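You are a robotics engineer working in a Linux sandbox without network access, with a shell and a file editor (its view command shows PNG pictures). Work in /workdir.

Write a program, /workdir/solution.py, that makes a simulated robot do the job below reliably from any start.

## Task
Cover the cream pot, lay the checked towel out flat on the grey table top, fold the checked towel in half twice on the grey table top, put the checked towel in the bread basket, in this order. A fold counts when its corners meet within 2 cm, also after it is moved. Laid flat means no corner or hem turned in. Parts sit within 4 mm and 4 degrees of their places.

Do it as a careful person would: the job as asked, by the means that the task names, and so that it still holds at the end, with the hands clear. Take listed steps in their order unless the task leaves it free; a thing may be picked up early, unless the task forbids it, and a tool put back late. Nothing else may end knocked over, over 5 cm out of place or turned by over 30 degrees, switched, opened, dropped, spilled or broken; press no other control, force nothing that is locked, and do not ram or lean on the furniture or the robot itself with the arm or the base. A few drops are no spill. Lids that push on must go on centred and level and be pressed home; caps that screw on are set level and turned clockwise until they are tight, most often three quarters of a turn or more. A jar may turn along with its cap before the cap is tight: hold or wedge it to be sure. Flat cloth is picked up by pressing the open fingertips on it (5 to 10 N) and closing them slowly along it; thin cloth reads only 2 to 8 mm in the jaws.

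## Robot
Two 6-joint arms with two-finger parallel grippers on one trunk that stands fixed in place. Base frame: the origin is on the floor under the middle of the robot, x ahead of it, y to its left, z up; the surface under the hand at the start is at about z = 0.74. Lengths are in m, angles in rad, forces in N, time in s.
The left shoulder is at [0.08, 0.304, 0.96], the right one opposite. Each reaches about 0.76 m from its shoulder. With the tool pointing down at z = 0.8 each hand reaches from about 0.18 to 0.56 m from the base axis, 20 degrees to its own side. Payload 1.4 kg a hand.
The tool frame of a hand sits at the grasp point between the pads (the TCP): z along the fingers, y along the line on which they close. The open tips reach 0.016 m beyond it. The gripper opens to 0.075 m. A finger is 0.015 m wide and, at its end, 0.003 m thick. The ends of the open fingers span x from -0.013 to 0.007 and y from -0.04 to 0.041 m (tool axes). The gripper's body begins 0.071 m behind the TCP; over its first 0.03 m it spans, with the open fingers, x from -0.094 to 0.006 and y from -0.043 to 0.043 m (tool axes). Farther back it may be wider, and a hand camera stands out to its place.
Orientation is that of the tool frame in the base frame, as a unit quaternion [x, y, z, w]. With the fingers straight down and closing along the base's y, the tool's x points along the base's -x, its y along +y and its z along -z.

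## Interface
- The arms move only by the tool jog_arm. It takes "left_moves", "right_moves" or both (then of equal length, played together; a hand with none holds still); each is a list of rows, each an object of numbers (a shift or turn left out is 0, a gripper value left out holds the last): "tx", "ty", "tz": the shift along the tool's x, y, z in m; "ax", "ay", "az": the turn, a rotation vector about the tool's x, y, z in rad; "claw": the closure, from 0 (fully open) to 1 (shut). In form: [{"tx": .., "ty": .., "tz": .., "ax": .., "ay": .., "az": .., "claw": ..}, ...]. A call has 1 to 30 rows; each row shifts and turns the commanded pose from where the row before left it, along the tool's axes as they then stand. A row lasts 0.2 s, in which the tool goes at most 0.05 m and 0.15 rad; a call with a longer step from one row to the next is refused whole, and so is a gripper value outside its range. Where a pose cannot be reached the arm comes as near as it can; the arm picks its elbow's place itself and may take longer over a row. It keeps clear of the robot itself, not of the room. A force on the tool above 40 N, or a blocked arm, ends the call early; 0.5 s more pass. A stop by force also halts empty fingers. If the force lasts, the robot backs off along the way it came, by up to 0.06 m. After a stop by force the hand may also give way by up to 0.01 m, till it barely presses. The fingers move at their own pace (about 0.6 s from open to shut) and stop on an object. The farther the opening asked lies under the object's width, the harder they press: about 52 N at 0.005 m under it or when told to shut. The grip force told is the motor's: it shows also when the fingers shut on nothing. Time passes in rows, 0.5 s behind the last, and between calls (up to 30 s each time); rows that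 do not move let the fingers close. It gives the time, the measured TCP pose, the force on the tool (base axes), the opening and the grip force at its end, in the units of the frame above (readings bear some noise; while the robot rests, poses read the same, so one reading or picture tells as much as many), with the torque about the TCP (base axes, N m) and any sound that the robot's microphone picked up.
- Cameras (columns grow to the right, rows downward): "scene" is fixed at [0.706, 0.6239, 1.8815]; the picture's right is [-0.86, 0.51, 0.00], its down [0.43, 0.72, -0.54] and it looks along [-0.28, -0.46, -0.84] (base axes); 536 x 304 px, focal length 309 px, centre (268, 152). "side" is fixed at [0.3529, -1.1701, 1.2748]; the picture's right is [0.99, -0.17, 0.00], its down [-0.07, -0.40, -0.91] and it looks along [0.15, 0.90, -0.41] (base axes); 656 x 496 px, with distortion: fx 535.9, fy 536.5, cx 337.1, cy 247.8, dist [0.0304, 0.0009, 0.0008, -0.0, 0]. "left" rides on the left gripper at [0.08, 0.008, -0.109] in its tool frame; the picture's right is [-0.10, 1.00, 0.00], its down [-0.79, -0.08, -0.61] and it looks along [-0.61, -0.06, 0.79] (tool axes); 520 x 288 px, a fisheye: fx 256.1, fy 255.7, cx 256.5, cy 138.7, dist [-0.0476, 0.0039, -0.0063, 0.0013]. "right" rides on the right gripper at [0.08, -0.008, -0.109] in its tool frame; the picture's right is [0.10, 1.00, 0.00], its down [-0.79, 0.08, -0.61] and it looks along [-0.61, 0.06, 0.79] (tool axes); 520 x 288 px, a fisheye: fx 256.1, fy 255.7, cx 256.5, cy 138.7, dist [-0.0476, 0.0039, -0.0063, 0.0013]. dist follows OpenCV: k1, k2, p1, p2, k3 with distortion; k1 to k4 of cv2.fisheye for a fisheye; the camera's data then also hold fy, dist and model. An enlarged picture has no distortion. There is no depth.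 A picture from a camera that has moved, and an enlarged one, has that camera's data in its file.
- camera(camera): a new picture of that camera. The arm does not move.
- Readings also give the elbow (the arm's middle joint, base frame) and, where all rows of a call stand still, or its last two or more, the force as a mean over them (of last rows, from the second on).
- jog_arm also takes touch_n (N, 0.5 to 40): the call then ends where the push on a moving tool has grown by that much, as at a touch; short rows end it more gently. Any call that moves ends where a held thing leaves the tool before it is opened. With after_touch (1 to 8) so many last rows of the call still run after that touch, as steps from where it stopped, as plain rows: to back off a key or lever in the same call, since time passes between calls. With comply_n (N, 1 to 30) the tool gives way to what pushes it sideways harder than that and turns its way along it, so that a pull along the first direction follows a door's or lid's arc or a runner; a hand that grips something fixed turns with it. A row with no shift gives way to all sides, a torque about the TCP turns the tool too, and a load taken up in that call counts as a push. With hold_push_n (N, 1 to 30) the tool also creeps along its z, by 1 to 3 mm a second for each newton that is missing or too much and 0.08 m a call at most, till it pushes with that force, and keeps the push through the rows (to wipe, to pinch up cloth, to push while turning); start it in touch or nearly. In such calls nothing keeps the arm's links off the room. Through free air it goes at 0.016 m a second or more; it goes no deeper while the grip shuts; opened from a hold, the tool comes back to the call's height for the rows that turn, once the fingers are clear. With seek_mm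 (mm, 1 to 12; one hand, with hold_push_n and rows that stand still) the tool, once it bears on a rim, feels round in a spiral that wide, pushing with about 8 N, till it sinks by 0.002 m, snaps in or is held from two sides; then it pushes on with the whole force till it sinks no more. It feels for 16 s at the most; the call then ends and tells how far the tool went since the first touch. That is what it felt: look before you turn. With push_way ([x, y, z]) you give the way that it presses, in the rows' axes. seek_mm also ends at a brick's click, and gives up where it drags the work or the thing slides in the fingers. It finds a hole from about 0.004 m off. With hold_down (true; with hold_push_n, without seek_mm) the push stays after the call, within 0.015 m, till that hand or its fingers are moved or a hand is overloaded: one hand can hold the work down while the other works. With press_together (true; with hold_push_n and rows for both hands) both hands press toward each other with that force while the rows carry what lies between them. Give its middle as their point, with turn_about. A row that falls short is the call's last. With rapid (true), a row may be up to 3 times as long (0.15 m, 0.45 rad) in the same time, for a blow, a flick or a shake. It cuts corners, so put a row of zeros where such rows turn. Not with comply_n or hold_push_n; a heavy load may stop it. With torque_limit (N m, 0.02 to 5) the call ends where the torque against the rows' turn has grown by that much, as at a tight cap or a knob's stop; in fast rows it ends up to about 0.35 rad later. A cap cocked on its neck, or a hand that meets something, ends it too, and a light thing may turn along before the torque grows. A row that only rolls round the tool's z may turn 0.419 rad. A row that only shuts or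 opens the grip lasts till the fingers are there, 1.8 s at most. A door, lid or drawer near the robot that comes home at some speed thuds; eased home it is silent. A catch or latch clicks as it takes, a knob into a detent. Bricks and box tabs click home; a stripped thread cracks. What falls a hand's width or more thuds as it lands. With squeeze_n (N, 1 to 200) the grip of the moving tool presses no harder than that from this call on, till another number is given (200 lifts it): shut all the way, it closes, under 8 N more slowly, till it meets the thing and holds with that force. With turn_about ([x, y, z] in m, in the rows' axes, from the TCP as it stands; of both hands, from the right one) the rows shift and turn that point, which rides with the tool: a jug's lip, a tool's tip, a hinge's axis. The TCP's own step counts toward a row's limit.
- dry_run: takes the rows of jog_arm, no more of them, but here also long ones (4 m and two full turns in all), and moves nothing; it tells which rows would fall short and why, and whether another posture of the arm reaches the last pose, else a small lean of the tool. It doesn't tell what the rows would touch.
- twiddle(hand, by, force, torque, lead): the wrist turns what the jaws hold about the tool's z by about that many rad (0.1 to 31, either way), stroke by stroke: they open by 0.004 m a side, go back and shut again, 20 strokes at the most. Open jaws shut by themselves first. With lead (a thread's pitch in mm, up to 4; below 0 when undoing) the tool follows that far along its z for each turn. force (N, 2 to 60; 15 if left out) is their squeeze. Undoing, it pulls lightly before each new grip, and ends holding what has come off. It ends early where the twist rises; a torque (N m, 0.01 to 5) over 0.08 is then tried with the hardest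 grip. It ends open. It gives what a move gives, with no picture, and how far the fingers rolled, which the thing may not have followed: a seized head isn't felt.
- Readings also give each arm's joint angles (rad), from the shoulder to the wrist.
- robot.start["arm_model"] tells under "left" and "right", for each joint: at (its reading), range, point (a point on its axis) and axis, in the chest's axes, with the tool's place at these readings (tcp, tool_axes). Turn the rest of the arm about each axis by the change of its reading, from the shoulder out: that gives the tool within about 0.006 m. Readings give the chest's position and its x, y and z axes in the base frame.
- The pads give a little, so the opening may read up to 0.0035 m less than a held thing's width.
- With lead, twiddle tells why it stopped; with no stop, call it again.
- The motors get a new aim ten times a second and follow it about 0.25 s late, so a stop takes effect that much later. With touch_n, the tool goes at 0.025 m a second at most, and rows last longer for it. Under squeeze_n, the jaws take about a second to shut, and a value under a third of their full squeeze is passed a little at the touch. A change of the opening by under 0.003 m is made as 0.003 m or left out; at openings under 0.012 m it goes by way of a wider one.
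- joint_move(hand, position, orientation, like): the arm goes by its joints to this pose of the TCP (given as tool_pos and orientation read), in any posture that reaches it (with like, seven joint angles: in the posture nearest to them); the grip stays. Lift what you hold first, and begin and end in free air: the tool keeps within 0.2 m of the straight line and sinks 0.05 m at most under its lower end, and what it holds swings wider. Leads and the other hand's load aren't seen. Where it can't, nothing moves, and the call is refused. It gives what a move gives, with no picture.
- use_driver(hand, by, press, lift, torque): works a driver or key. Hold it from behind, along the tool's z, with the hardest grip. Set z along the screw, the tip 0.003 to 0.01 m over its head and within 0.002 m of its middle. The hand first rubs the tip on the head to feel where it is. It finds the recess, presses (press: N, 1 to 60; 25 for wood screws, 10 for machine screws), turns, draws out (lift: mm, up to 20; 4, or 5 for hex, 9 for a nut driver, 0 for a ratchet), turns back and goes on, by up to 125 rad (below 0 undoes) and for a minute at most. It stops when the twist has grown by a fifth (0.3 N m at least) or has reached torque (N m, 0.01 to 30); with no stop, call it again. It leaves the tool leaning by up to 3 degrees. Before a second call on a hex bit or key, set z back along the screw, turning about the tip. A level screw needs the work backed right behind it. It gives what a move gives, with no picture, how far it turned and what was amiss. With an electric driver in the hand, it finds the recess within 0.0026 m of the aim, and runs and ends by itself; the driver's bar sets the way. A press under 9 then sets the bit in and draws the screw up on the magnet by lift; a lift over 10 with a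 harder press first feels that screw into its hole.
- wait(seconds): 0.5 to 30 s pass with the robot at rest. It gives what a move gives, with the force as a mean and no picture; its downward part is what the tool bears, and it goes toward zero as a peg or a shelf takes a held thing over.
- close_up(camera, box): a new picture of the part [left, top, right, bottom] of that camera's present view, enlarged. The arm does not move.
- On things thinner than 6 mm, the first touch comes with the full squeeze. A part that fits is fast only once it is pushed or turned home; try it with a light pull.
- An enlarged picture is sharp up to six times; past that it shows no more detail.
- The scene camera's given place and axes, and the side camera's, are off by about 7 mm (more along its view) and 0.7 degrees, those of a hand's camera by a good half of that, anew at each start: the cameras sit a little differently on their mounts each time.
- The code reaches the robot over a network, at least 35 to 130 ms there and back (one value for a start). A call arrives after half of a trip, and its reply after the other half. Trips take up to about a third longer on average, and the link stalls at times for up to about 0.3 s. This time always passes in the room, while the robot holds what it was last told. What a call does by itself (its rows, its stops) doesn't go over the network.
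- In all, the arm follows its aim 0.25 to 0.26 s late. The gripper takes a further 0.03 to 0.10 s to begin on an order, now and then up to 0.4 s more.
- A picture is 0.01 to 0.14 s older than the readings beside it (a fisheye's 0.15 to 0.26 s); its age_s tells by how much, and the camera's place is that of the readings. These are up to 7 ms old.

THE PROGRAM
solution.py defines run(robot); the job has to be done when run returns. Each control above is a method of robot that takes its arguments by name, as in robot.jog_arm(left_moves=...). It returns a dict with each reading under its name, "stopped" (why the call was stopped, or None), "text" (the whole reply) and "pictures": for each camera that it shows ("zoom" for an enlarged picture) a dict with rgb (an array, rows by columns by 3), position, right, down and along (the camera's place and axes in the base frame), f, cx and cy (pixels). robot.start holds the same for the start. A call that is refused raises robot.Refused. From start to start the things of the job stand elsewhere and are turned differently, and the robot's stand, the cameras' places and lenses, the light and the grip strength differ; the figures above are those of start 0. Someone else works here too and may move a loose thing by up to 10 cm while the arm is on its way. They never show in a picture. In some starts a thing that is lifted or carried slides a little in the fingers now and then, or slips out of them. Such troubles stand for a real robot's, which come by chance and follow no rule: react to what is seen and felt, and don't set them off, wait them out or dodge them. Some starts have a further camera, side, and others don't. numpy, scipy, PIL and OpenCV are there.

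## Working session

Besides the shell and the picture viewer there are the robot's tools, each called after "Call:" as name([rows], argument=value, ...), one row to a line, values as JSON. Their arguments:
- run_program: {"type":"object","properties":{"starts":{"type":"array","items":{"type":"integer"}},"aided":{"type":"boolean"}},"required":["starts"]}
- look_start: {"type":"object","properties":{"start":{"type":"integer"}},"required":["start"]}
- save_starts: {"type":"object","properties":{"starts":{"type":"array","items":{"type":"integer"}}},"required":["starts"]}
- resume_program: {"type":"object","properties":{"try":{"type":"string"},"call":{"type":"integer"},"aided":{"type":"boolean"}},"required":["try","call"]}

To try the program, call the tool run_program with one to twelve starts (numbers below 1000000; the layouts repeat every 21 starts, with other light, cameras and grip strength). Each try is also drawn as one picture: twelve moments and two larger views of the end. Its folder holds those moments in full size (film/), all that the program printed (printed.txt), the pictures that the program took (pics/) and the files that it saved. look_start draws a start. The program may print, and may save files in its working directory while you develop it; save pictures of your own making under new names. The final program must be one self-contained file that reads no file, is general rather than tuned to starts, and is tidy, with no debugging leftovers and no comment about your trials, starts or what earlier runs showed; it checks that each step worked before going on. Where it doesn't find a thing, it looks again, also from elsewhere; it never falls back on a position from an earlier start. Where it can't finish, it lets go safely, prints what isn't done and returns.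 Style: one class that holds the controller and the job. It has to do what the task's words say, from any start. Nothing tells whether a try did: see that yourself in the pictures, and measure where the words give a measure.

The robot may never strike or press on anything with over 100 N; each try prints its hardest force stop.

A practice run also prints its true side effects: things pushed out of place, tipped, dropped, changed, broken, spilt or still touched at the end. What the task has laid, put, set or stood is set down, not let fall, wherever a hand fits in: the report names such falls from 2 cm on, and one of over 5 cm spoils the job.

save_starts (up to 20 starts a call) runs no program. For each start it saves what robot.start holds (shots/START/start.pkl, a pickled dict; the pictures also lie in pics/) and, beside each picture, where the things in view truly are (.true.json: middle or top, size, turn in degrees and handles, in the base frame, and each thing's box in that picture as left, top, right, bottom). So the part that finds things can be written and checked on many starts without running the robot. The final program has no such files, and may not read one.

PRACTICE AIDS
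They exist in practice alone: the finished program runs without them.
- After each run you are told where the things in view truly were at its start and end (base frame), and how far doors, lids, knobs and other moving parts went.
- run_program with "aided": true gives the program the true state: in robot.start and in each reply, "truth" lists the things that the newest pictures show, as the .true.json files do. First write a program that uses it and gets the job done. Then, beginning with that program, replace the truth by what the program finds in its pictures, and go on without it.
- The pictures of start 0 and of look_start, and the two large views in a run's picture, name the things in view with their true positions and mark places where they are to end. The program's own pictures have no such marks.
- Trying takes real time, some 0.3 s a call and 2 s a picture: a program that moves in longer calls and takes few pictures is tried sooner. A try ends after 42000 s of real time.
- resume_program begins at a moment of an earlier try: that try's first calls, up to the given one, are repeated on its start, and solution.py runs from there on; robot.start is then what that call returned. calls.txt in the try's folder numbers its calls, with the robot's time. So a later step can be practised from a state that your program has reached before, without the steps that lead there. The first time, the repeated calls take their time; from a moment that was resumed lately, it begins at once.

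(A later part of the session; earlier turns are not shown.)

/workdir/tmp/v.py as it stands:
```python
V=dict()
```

```bash
cd /workdir && ls && wc -l src/*.py && cat tmp/g4.py && cat v.sh build.sh
```

```text
MUJOCO_LOG.TXT
__pycache__
build.sh
dev.py
mont.py
pics
runs
shots
solution.py
src
src_010
src_013
src_015
src_016
src_023
src_024
src_028
src_033
src_034
src_old
start0
tmp
v.sh
  210 src/00_head.py
  179 src/10_motion.py
  137 src/20_camera.py
  141 src/25_things.py
  121 src/30_sight.py
  143 src/35_lid.py
  362 src/40_towel.py
  238 src/50_fold.py
   42 src/devtail.py
 1573 total
def pairs(C): return [mm(C[a]-C[b]) for a,b in ((0,3),(1,2),(0,1),(2,3))]
def watch(J,R):
    base=J.note
    def note(*a):
        if a[0]=='folded':
            towel=a[1]; C=fresh(J,R); R.say('FOLDED',round(towel.area,3),(a[2]*1000).round(1),'GAP',pairs(C),'OUT',mm(R.th['checked towel']['corners']))
            dev_zoom(J,'scene',at_height(towel.points.mean(0),.75),.27 if towel.area>.4 else .17); return
        if a[0]=='ridge':
            for h in a[1:]: J.look(h)
            R.say('RIDGE',[round(J.opening(h),4) for h in a[1:]],[J.fingertips(h) for h in a[1:]]); R.towel(); return
        if a[0]=='shot2':
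            R.say(*a); H=[J.fingertips(h) for h in HANDS if J.holds(h)]
            if H:
                P=np.mean(H,0); P[2]=(P[2]+.74)/2
                for cam in ('side','scene'):
                    if cam in R.start['pictures']: dev_zoom(J,cam,P,.2)
            R.say('  gaps',pairs(fresh(J,R)),[J.fingertips(h) for h in HANDS if J.holds(h)]); return
        base(*a)
    J.note=note
def experiment(R):
    J,s=restore(R); watch(J,R)
    t=J.overlook(J.on_table(np.array([.4,0]))[1])
    if t.area>.7: t=J.fold_lengthwise(t)
    if t.area>.4: t=J.fold_across(t)
    J.put_in_basket(t)
#!/bin/bash
cd /workdir; echo "V=$2" > tmp/v.py; ./build.sh tmp/st.py tmp/base.py tmp/pp.py tmp/v.py $1
#!/bin/bash
cd /workdir; cat src/[0-9]*.py src/devtail.py "$@" > solution.py; python3 -m py_compile solution.py; date
```

```bash
cd /workdir && cat src/50_fold.py
```

```text
    # ------------------------------------------------------------------ folding the towel and putting it away

    def frame_of(self, towel):
        """The middle of the rectangle round the towel, and the steps from there to its far and its left side."""
        box = self.rectangle_of(towel)[0]
        ahead, aside = sorted((box[1:3] - box[:2]) / 2, key=lambda step: -abs(unit(step) @ way(self.table_turn)))
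        return box.mean(0), ahead * np.sign(ahead @ way(self.table_turn)), aside * np.sign(aside @ across(way(self.table_turn)))

    @staticmethod
    def reach_of(towel, point, direction):
        """How far the stripes that run in a direction go on from a point."""
        steps, aside = np.arange(0, 0.3, CELL / 2), np.linspace(-0.5, 0.5, 20, endpoint=False) * CHECK
        band = point + steps[:, None, None] * direction + aside[:, None] * across(direction)
        swing = abs(on_map(towel.blue, band) @ np.exp(2j * np.pi * aside / CHECK)) * on_map(towel.mask, band).any(1)
        return steps[swing > 0.45 * np.median(swing[swing > 0])].max()

    @staticmethod
    def course(origin, direction, heading, steps):
        """Places along a line, from rows of the distance, the height and the fingers' backward slant."""
        back = -direction @ np.c_[way(heading), across(way(heading))]
        return [place_at(origin + distance * direction, height, heading, *(slant * back)) for distance, height, slant in steps]

    def trail(self, courses, gap=0.035):
        """Lift the cloth clear of the table, trail it out along its course and let it go."""
        self.move({hand: [np.r_[self.place[hand][:2], course[0][2], self.place[hand][3:]]] for hand, course in courses.items()}, pace=0.03)
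        self.note("shot2", "lifted")
        self.move({hand: course[:1] for hand, course in courses.items()}, pace=0.03, rest=4)
        self.check_hold(courses)
        self.note("shot2", "hangs")
        self.move({hand: course[1:] for hand, course in courses.items()}, pace=0.02, rest=1)
        self.check_hold(courses)
        self.note("shot2", "down")
        self.let_go(courses, gap)

    @staticmethod
    def phase_of(blue, mask, point, direction):
        """The swing of a map's blueness with the checks along a direction, near a point, as a complex number."""
        offsets = GRID[mask] - point[:2]
        weights = np.exp(-(norm(offsets) / 0.035)**2) + 1e-12
        swing = blue[mask] - np.average(blue[mask], weights=weights)
        return np.average(swing * np.exp(-2j * np.pi * (offsets @ direction) / CHECK), weights=weights)

    def midway(self, towel, point, direction, length):
        """The middle of the cloth, so long in a direction, on a line through a point, judged by the hems that show."""
        middles = []
        for step in (direction, -direction):
            end = point + self.reach_of(towel, point, step) * step
            beyond = end + np.outer([0.008], step) + np.outer([-0.02, 0, 0.02], across(step))
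            if on_map(towel.seen, beyond).all() and (abs(self.on_table(beyond)) < TABLE_HALF).all():
                middles.append(end - (length / 2 + 0.004) * step)
        return np.mean(middles or [point], 0)

    def crease_of(self, towel, along, direction, length):
        """The cloth's middle line, which runs between two rows of checks, with a place for each hand at its ends."""
        def on_line(point):
            return point + self.miss(crease, towel.blue, towel.mask, point) * direction

        middle = self.frame_of(towel)[0]
        line = [self.midway(towel, middle + share * along, direction, length) for share in np.linspace(-0.7, 0.7, 7)]
        border = np.exp(1.33j * np.sign(sum(self.phase_of(towel.blue, towel.mask, point, direction).imag for point in line)))
        crease = SimpleNamespace(direction=direction, border=border, mask=towel.mask, places={})
        self.note("aim", [round(1000 * float(self.miss(crease, towel.blue, towel.mask, point))) for point in line])
        for hand, points in zip(HANDS, (line[4:], line[:3])):
            point, outward = on_line(np.median(points, 0)), SIDE[hand] * unit(along)
            crease.places[hand] = self.grasp_place(hand, on_line(point + (self.reach_of(towel, point, outward) - 0.016) * outward), outward, 0.15)
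        if any(place is None for place in crease.places.values()):
            raise RuntimeError("the towel lies out of reach")
        return crease

    def miss(self, crease, blue, mask, point):
        """How far a crease lies from a point, by the checks on a map."""
        return -np.angle(self.phase_of(blue, mask, point, crease.direction) / crease.border) * CHECK / (2 * np.pi)

    def pinch_crease(self, crease, hands, width):
        """Press the fingertips down on both sides of a crease, look that they are evenly placed, and pinch it up."""
        def press_miss(hand):
            view = self.look(hand)
            blue, seen = self.mapped(view, self.blueness(view), self.fingertips(hand)[2])
            return self.miss(crease, blue, seen & crease.mask, self.fingertips(hand))

        unsure = places = {hand: crease.places[hand] for hand in hands}
        self.hover(places, width)
        for tries_left in range(3, -1, -1):
            self.press(unsure, 0.0012, 3)
            misses = {hand: press_miss(hand) for hand in unsure}
            self.note("misses", {hand: round(1000 * off, 1) for hand, off in misses.items()})
            unsure = {hand: shifted(places[hand], 0.6 * off * crease.direction) for hand, off in misses.items() if abs(off) > 0.0035}
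            if not unsure or not tries_left:
                break
            places.update(unsure)
            self.nudge({hand: 0.045 * UP for hand in unsure}, 0.025)
            self.move({hand: [shifted(place, rise=0.02)] for hand, place in unsure.items()})
        self.catch_crease(places, width)

    def catch_crease(self, places, width):
        self.level(places)
        if not self.gather(places, width, 0.03):
            raise RuntimeError("the jaws do not catch the crease")
        self.note("ridge", *places)

    def fold_lengthwise(self, towel):
        """Pinch up the middle of both short hems and trail the two halves out, one on the other. Returns the strip."""
        ahead, aside = self.frame_of(towel)[1:]
        self.pinch_crease(self.crease_of(towel, aside, unit(ahead), TOWEL_SHORT), HANDS, 0.05)
        apart = norm(self.fingertips("left") - self.fingertips("right"))
        travel = min(0.23, -0.02 - self.abreast(0.29))
        centre = np.clip(self.on_table(np.array([0.4, 0.05]))[1], self.basket_edge + 0.29, 0.33)
        steps = [(share * travel, height, slant) for share, height, slant in
                 ((0, 0.172, 0), (0, 0.15, 0), (0.3, 0.13, 0.08), (0.55, 0.097, 0.2), (0.88, 0.045, 0.54), (1, 0.022, 0.6))]
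        self.trail({hand: self.course(self.spot(-0.02, centre + apart / 2 * SIDE[hand]), -way(self.table_turn),
                                      self.table_turn + np.pi / 2 * np.sign(self.place[hand][3] - self.table_turn), steps) for hand in HANDS})
        return self.checked(self.overlook(centre), TOWEL_LONG, TOWEL_SHORT / 2)

    def second_courses(self, places):
        """Courses on which both hands, close together on the second crease, trail it over a free part of the table."""
        span = places["left"][:2] - places["right"][:2]
        steps = ((1, 0.235), (1, 0.21), (0.72, 0.185), (0.46, 0.135), (0.12, 0.055), (0, 0.024))
        choices = itertools.product(np.arange(10) * 0.15, np.arange(0.28, 0.44, 0.02), np.arange(-0.14, 0.16, 0.02))
        for slack, (angle, x, y) in itertools.product((0.15, 0.3, 0.45), sorted(choices, key=lambda choice: norm((np.array(choice) - [1, 0.33, 0]) * [0.2, 1, 1]))):
            end, along, back = np.array([x, y]), way(angle), -across(way(angle))
            ground = end + np.linspace(-0.04, 0.31, 10)[:, None, None] * back + np.linspace(-0.1, 0.1, 5)[:, None] * along
            if (outside(self.board, BOARD_HALF, ground).min() < 0.005 or self.off_basket(ground).min() < 0.02
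                    or (abs(self.on_table(ground)) > TABLE_HALF).any()):
                continue
            courses = {hand: [place_at(end + 0.3 * share * back + SIDE[hand] * norm(span) / 2 * along, height, place[3] + angle - bearing(span),
                                       place[4], -0.2 * (1 - share) - 0.4 * angle * share - ASIDE * (hand == "left"))
                              for share, height in steps] for hand, place in places.items()}
            if (all(self.orientation(hand, place, slack) is not None for hand in HANDS for place in courses[hand])
                    and self.grasp_place("right", end + 0.19 * back + 0.062 * along, back + along, 0.15) is not None):
                self.note("slack", slack)
                return courses
        raise RuntimeError("there is no room for the second fold")

    def fold_across(self, towel):
        """Pinch up the strip's middle at the open hems, lean that hand aside, take the crease's other end and trail it out."""
        ahead, aside = self.frame_of(towel)[1:]
        crease = self.crease_of(towel, ahead, unit(aside), TOWEL_LONG)
        courses = self.second_courses(crease.places)
        self.note("courses", {hand: course[-1] for hand, course in courses.items()})
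        self.park("right")
        self.pinch_crease(crease, ["left"], FULL_OPENING)
        self.move({"left": [self.place["left"] + np.r_[-0.012 * unit(aside), 0.01, 0, 0, -ASIDE]]}, pace=0.02)
        self.note("shot2", "aside")
        near = {"right": crease.places["right"]}
        self.hover(near, 0.06)
        self.press(near, 0.0015, 3)
        self.note("ridge", "right")
        self.catch_crease(near, 0.06)
        self.trail(courses)
        return self.checked(self.overlook(self.on_table(courses["left"][2])[1]), TOWEL_LONG / 2, TOWEL_SHORT / 2)

    def checked(self, towel, long, short):
        """Pass a folded towel on if it is no bigger than it should be: a layer whose corner is off stands out."""
        box = self.rectangle_of(towel)[0]
        excess = np.sort(norm(box[1:3] - box[:2])) - [short, long]
        self.note("folded", towel, excess)
        if excess.max() > 0.05 or excess.min() < -0.02:
            raise RuntimeError("the corners of the fold do not meet")
        return towel

    def put_in_basket(self, towel):
        """Pinch the four corners together, which keeps them so, and trail the folded towel out on the basket's floor."""
        self.park("left")
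        self.confirm_basket()
        box = self.rectangle_of(towel)[0]
        short, long = sorted(box[1:3] - box[:2], key=norm)
        long = unit(long) * np.sign(long @ way(-np.pi / 3))
        tip = box.mean(0) + TOWEL_LONG / 4 * long + TOWEL_SHORT / 4 * across(long)
        self.take_corner("right", SimpleNamespace(tip=tip, inward=-unit(long + across(long)), likeness=1), 0.03)
        self.note("ridge", "right")
        along = way(self.basket[2])
        end, diagonal = self.basket[:2] + 0.1 * along + 0.065 * across(along), way(self.basket[2] + 0.61)
        steps = ((-0.25, 0.32, 0), (-0.25, 0.265, 0), (-0.17, 0.235, 0), (-0.1, 0.17, 0), (-0.025, 0.07, 0), (0, 0.036, 0))
        self.trail({"right": self.course(end, diagonal, self.place["right"][3] + self.basket[2] - bearing(long), steps)}, 0.045)
        towel = self.checked(self.towel_in([self.view_down("right", self.basket, 0.22)]), TOWEL_LONG / 2, TOWEL_SHORT / 2)
        self.note("in basket", self.off_basket(towel.points).max())
        if self.off_basket(towel.points).max() > 0.01:
            raise RuntimeError("the towel does not lie in the basket")

    def confirm_basket(self):
        """Look at the basket anew, since it may have been moved."""
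        views = [self.look("scene")]
        for swing in (-0.6, 0.6, 0):
            self.regard("right", at_height(self.basket, TABLE_Z), 0.26, swing)
            views.append(self.look("right"))
        if not self.find_basket(views):
            raise RuntimeError("the basket is not to be seen")

    # ------------------------------------------------------------------ the whole job

    def lid_sits(self):
        hand = min(HANDS, key=lambda hand: norm(self.pot[:3] - SHOULDER[hand]))
        self.park(OTHER[hand])
        sits = self.inspect_pot(hand) and self.covered()
        self.park(hand)
        return sits

    def come_to_rest(self):
        """Lower whatever a hand still holds, let it go and take both hands clear."""
        for hand in HANDS:
            self.take_stock(hand)
            with contextlib.suppress(*SETBACKS):
                if self.holds(hand):
                    self.move({hand: [place_at(self.place[hand], 0.03, *self.place[hand][3:])]}, pace=0.02, touch_n=12)
            with contextlib.suppress(*SETBACKS):
                self.give_up_hold(hand)

    def work(self):
        """Take the steps in their order, and start over where one goes wrong."""
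        self.survey()
        for _ in range(5):
            self.done = 0
            self.cover_pot()
            self.done = 1
            self.note("COVERED")
            towel = self.flatten()
            self.done = 2
            self.note("FLAT")
            try:
                towel = self.fold_across(self.fold_lengthwise(towel))
                self.done = 3
                self.put_in_basket(towel)
                if self.lid_sits():
                    return
            except SETBACKS as setback:
                self.note("TROUBLE", setback)
                self.recover()
        raise RuntimeError("the towel does not come out neatly")

    def run(self):
        try:
            self.work()
            print("The job is done.")
        except (*SETBACKS, self.robot.Refused) as setback:
            self.come_to_rest()
            print(f"Not done: {', '.join(STEPS[self.done:])} ({setback}).")
```

Call:
resume_program(try="034_start106", call=223, aided=true)

```text
start 106: the program ran to its end; ended at 363 s after 24 calls; force stops 0; side effects: br towel is still touched; picture: runs/035_start106/film.png
truly, at the start (base frame, m): sour cream lid middle [0.595, 0.196, 0.767], turned -108.0 degrees; checked towel middle [0.429, 0.197, 0.764], its own corners [[0.343, 0.136, 0.75], [0.361, 0.273, 0.742], [0.41, 0.223, 0.783], [0.452, 0.095, 0.771]], 20% lying open; grey table top top [0.585, -0.225, 0.74], turned -90.0 degrees; basket top [0.451, -0.518, 0.745], turned -104.0 degrees; sour cream pot middle [0.634, 0.08, 0.775], turned -90.0 degrees; serving board middle [0.635, 0.13, 0.744], turned -90.0 degrees
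truly, at the end (base frame, m): sour cream lid middle [0.634, 0.078, 0.814], turned -118.0 degrees; checked towel middle [0.41, -0.008, 0.746], its own corners [[0.486, -0.219, 0.741], [0.512, 0.183, 0.741], [0.516, 0.184, 0.745], [0.503, -0.196, 0.741]], 46% lying open; grey table top top [0.585, -0.225, 0.74], turned -90.0 degrees; basket top [0.451, -0.518, 0.745], turned -104.0 degrees; sour cream pot middle [0.635, 0.08, 0.775], turned -90.0 degrees; serving board middle [0.635, 0.13, 0.744], turned -90.0 degrees; steamer leaflet middle [0.864, 0.01, 0.883], turned -90.0 degrees
'stopped'] or 'out of reach'})")
RuntimeError: a move fell short (out of reach)
```

```bash
cd /workdir; cat runs/035_start106/out.txt | cut -c1-400; cat runs/035_start106/printed.txt | tail -30; cat tmp/y.py
```

```text
[2 335s 4r] restored 034_start106
[8 341s 25r] aim [3, 2, 2, 2, 3, 2, 1]
[8 341s 25r] slack 0.15
[8 341s 25r] courses {'left': array([ 0.375,  0.061,  0.764,  1.051,  0.15 , -1.   ]), 'right': array([ 0.305, -0.061,  0.764,  1.051,  0.   , -0.2  ])}
[15 352s 58r] misses {'left': np.float64(-1.4)}
[19 358s 122r] pinched {'left': 0.0033}
[20 358s 124r] RIDGE [0.0033] [array([0.468, 0.002, 0.755])]
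[20 358s 124r]  towel [[0.487, -0.214, 0.741], [0.499, 0.206, 0.741], [0.503, 0.207, 0.744], [0.504, -0.191, 0.741]] 0.47 0.789
[21 360s 142r] shot2 aside
[23 360s 145r]   gaps [[-17, -23, 0], [-4, -1, -4], [-26, -402, 0], [13, 380, 4]] [array([ 0.464, -0.01 ,  0.763])]
[24 363s 168r] !! right hand out of reach, approached as far as the arm can: row 12 (row 12: the arm would meet the other arm; short by 0.024 m and 0.0 rad)
Traceback (most recent call last):
  File "solution.py", line 1571, in run
    try: experiment(R)
         ~~~~~~~~~~^^^
  File "solution.py", line 1664, in experiment
    if t.area>.4: t=J.fold_across(t)
                    ~~~~~~~~~~~~~^^^
  File "solution.py", line 1439, in fold_across
    self.hover(near, 0.06)
    ~~~~~~~~~~^^^^^^^^^^^^
  File "solution.py", line 953, in hover
    self.move({hand: [self.raised(hand), shifted(place, rise=0.11), shifted(place, rise=0.02)] for hand, place in places.items()},
    ~~~~~~~~~^^^^^^^^^^^^^^^^^^^^^^^^^^^^^^^^^^^^^^^^^^^^^^^^^^^^^^^^^^^^^^^^^^^^^^^^^^^^^^^^^^^^^^^^^^^^^^^^^^^^^^^^^^^^^^^^^^^^^
  File "solution.py", line 289, in move
    self.follow(paths, claw, **options)
    ~~~~~~~~~~~^^^^^^^^^^^^^^^^^^^^^^^^
  File "solution.py", line 311, in follow
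    raise RuntimeError(f"a move fell short ({self.state['stopped'] or 'out of reach'})")
RuntimeError: a move fell short (out of reach)
[24 363s 168r] end
'stopped'] or 'out of reach'})")
RuntimeError: a move fell short (out of reach)

"""y.py RUN_START COLS [from [to]]: all fixed-camera zooms"""
import sys; sys.path.insert(0,'.')
from dev import *
ims=[]; cols=int(sys.argv[2]); lo,hi=(list(map(int,sys.argv[3:]))+[0,9999][len(sys.argv)-3:])
for run in sys.argv[1].split(','):
  for i,(n,k,r) in enumerate(log(run)):
    if n=='close_up' and k['camera'] not in S.HANDS and lo<=i<=hi: ims.append(label(r['pictures']['zoom']['rgb'][...,::-1].copy(),str(i)))
mont(ims,'tmp/m.png',cols,1560//cols)
```

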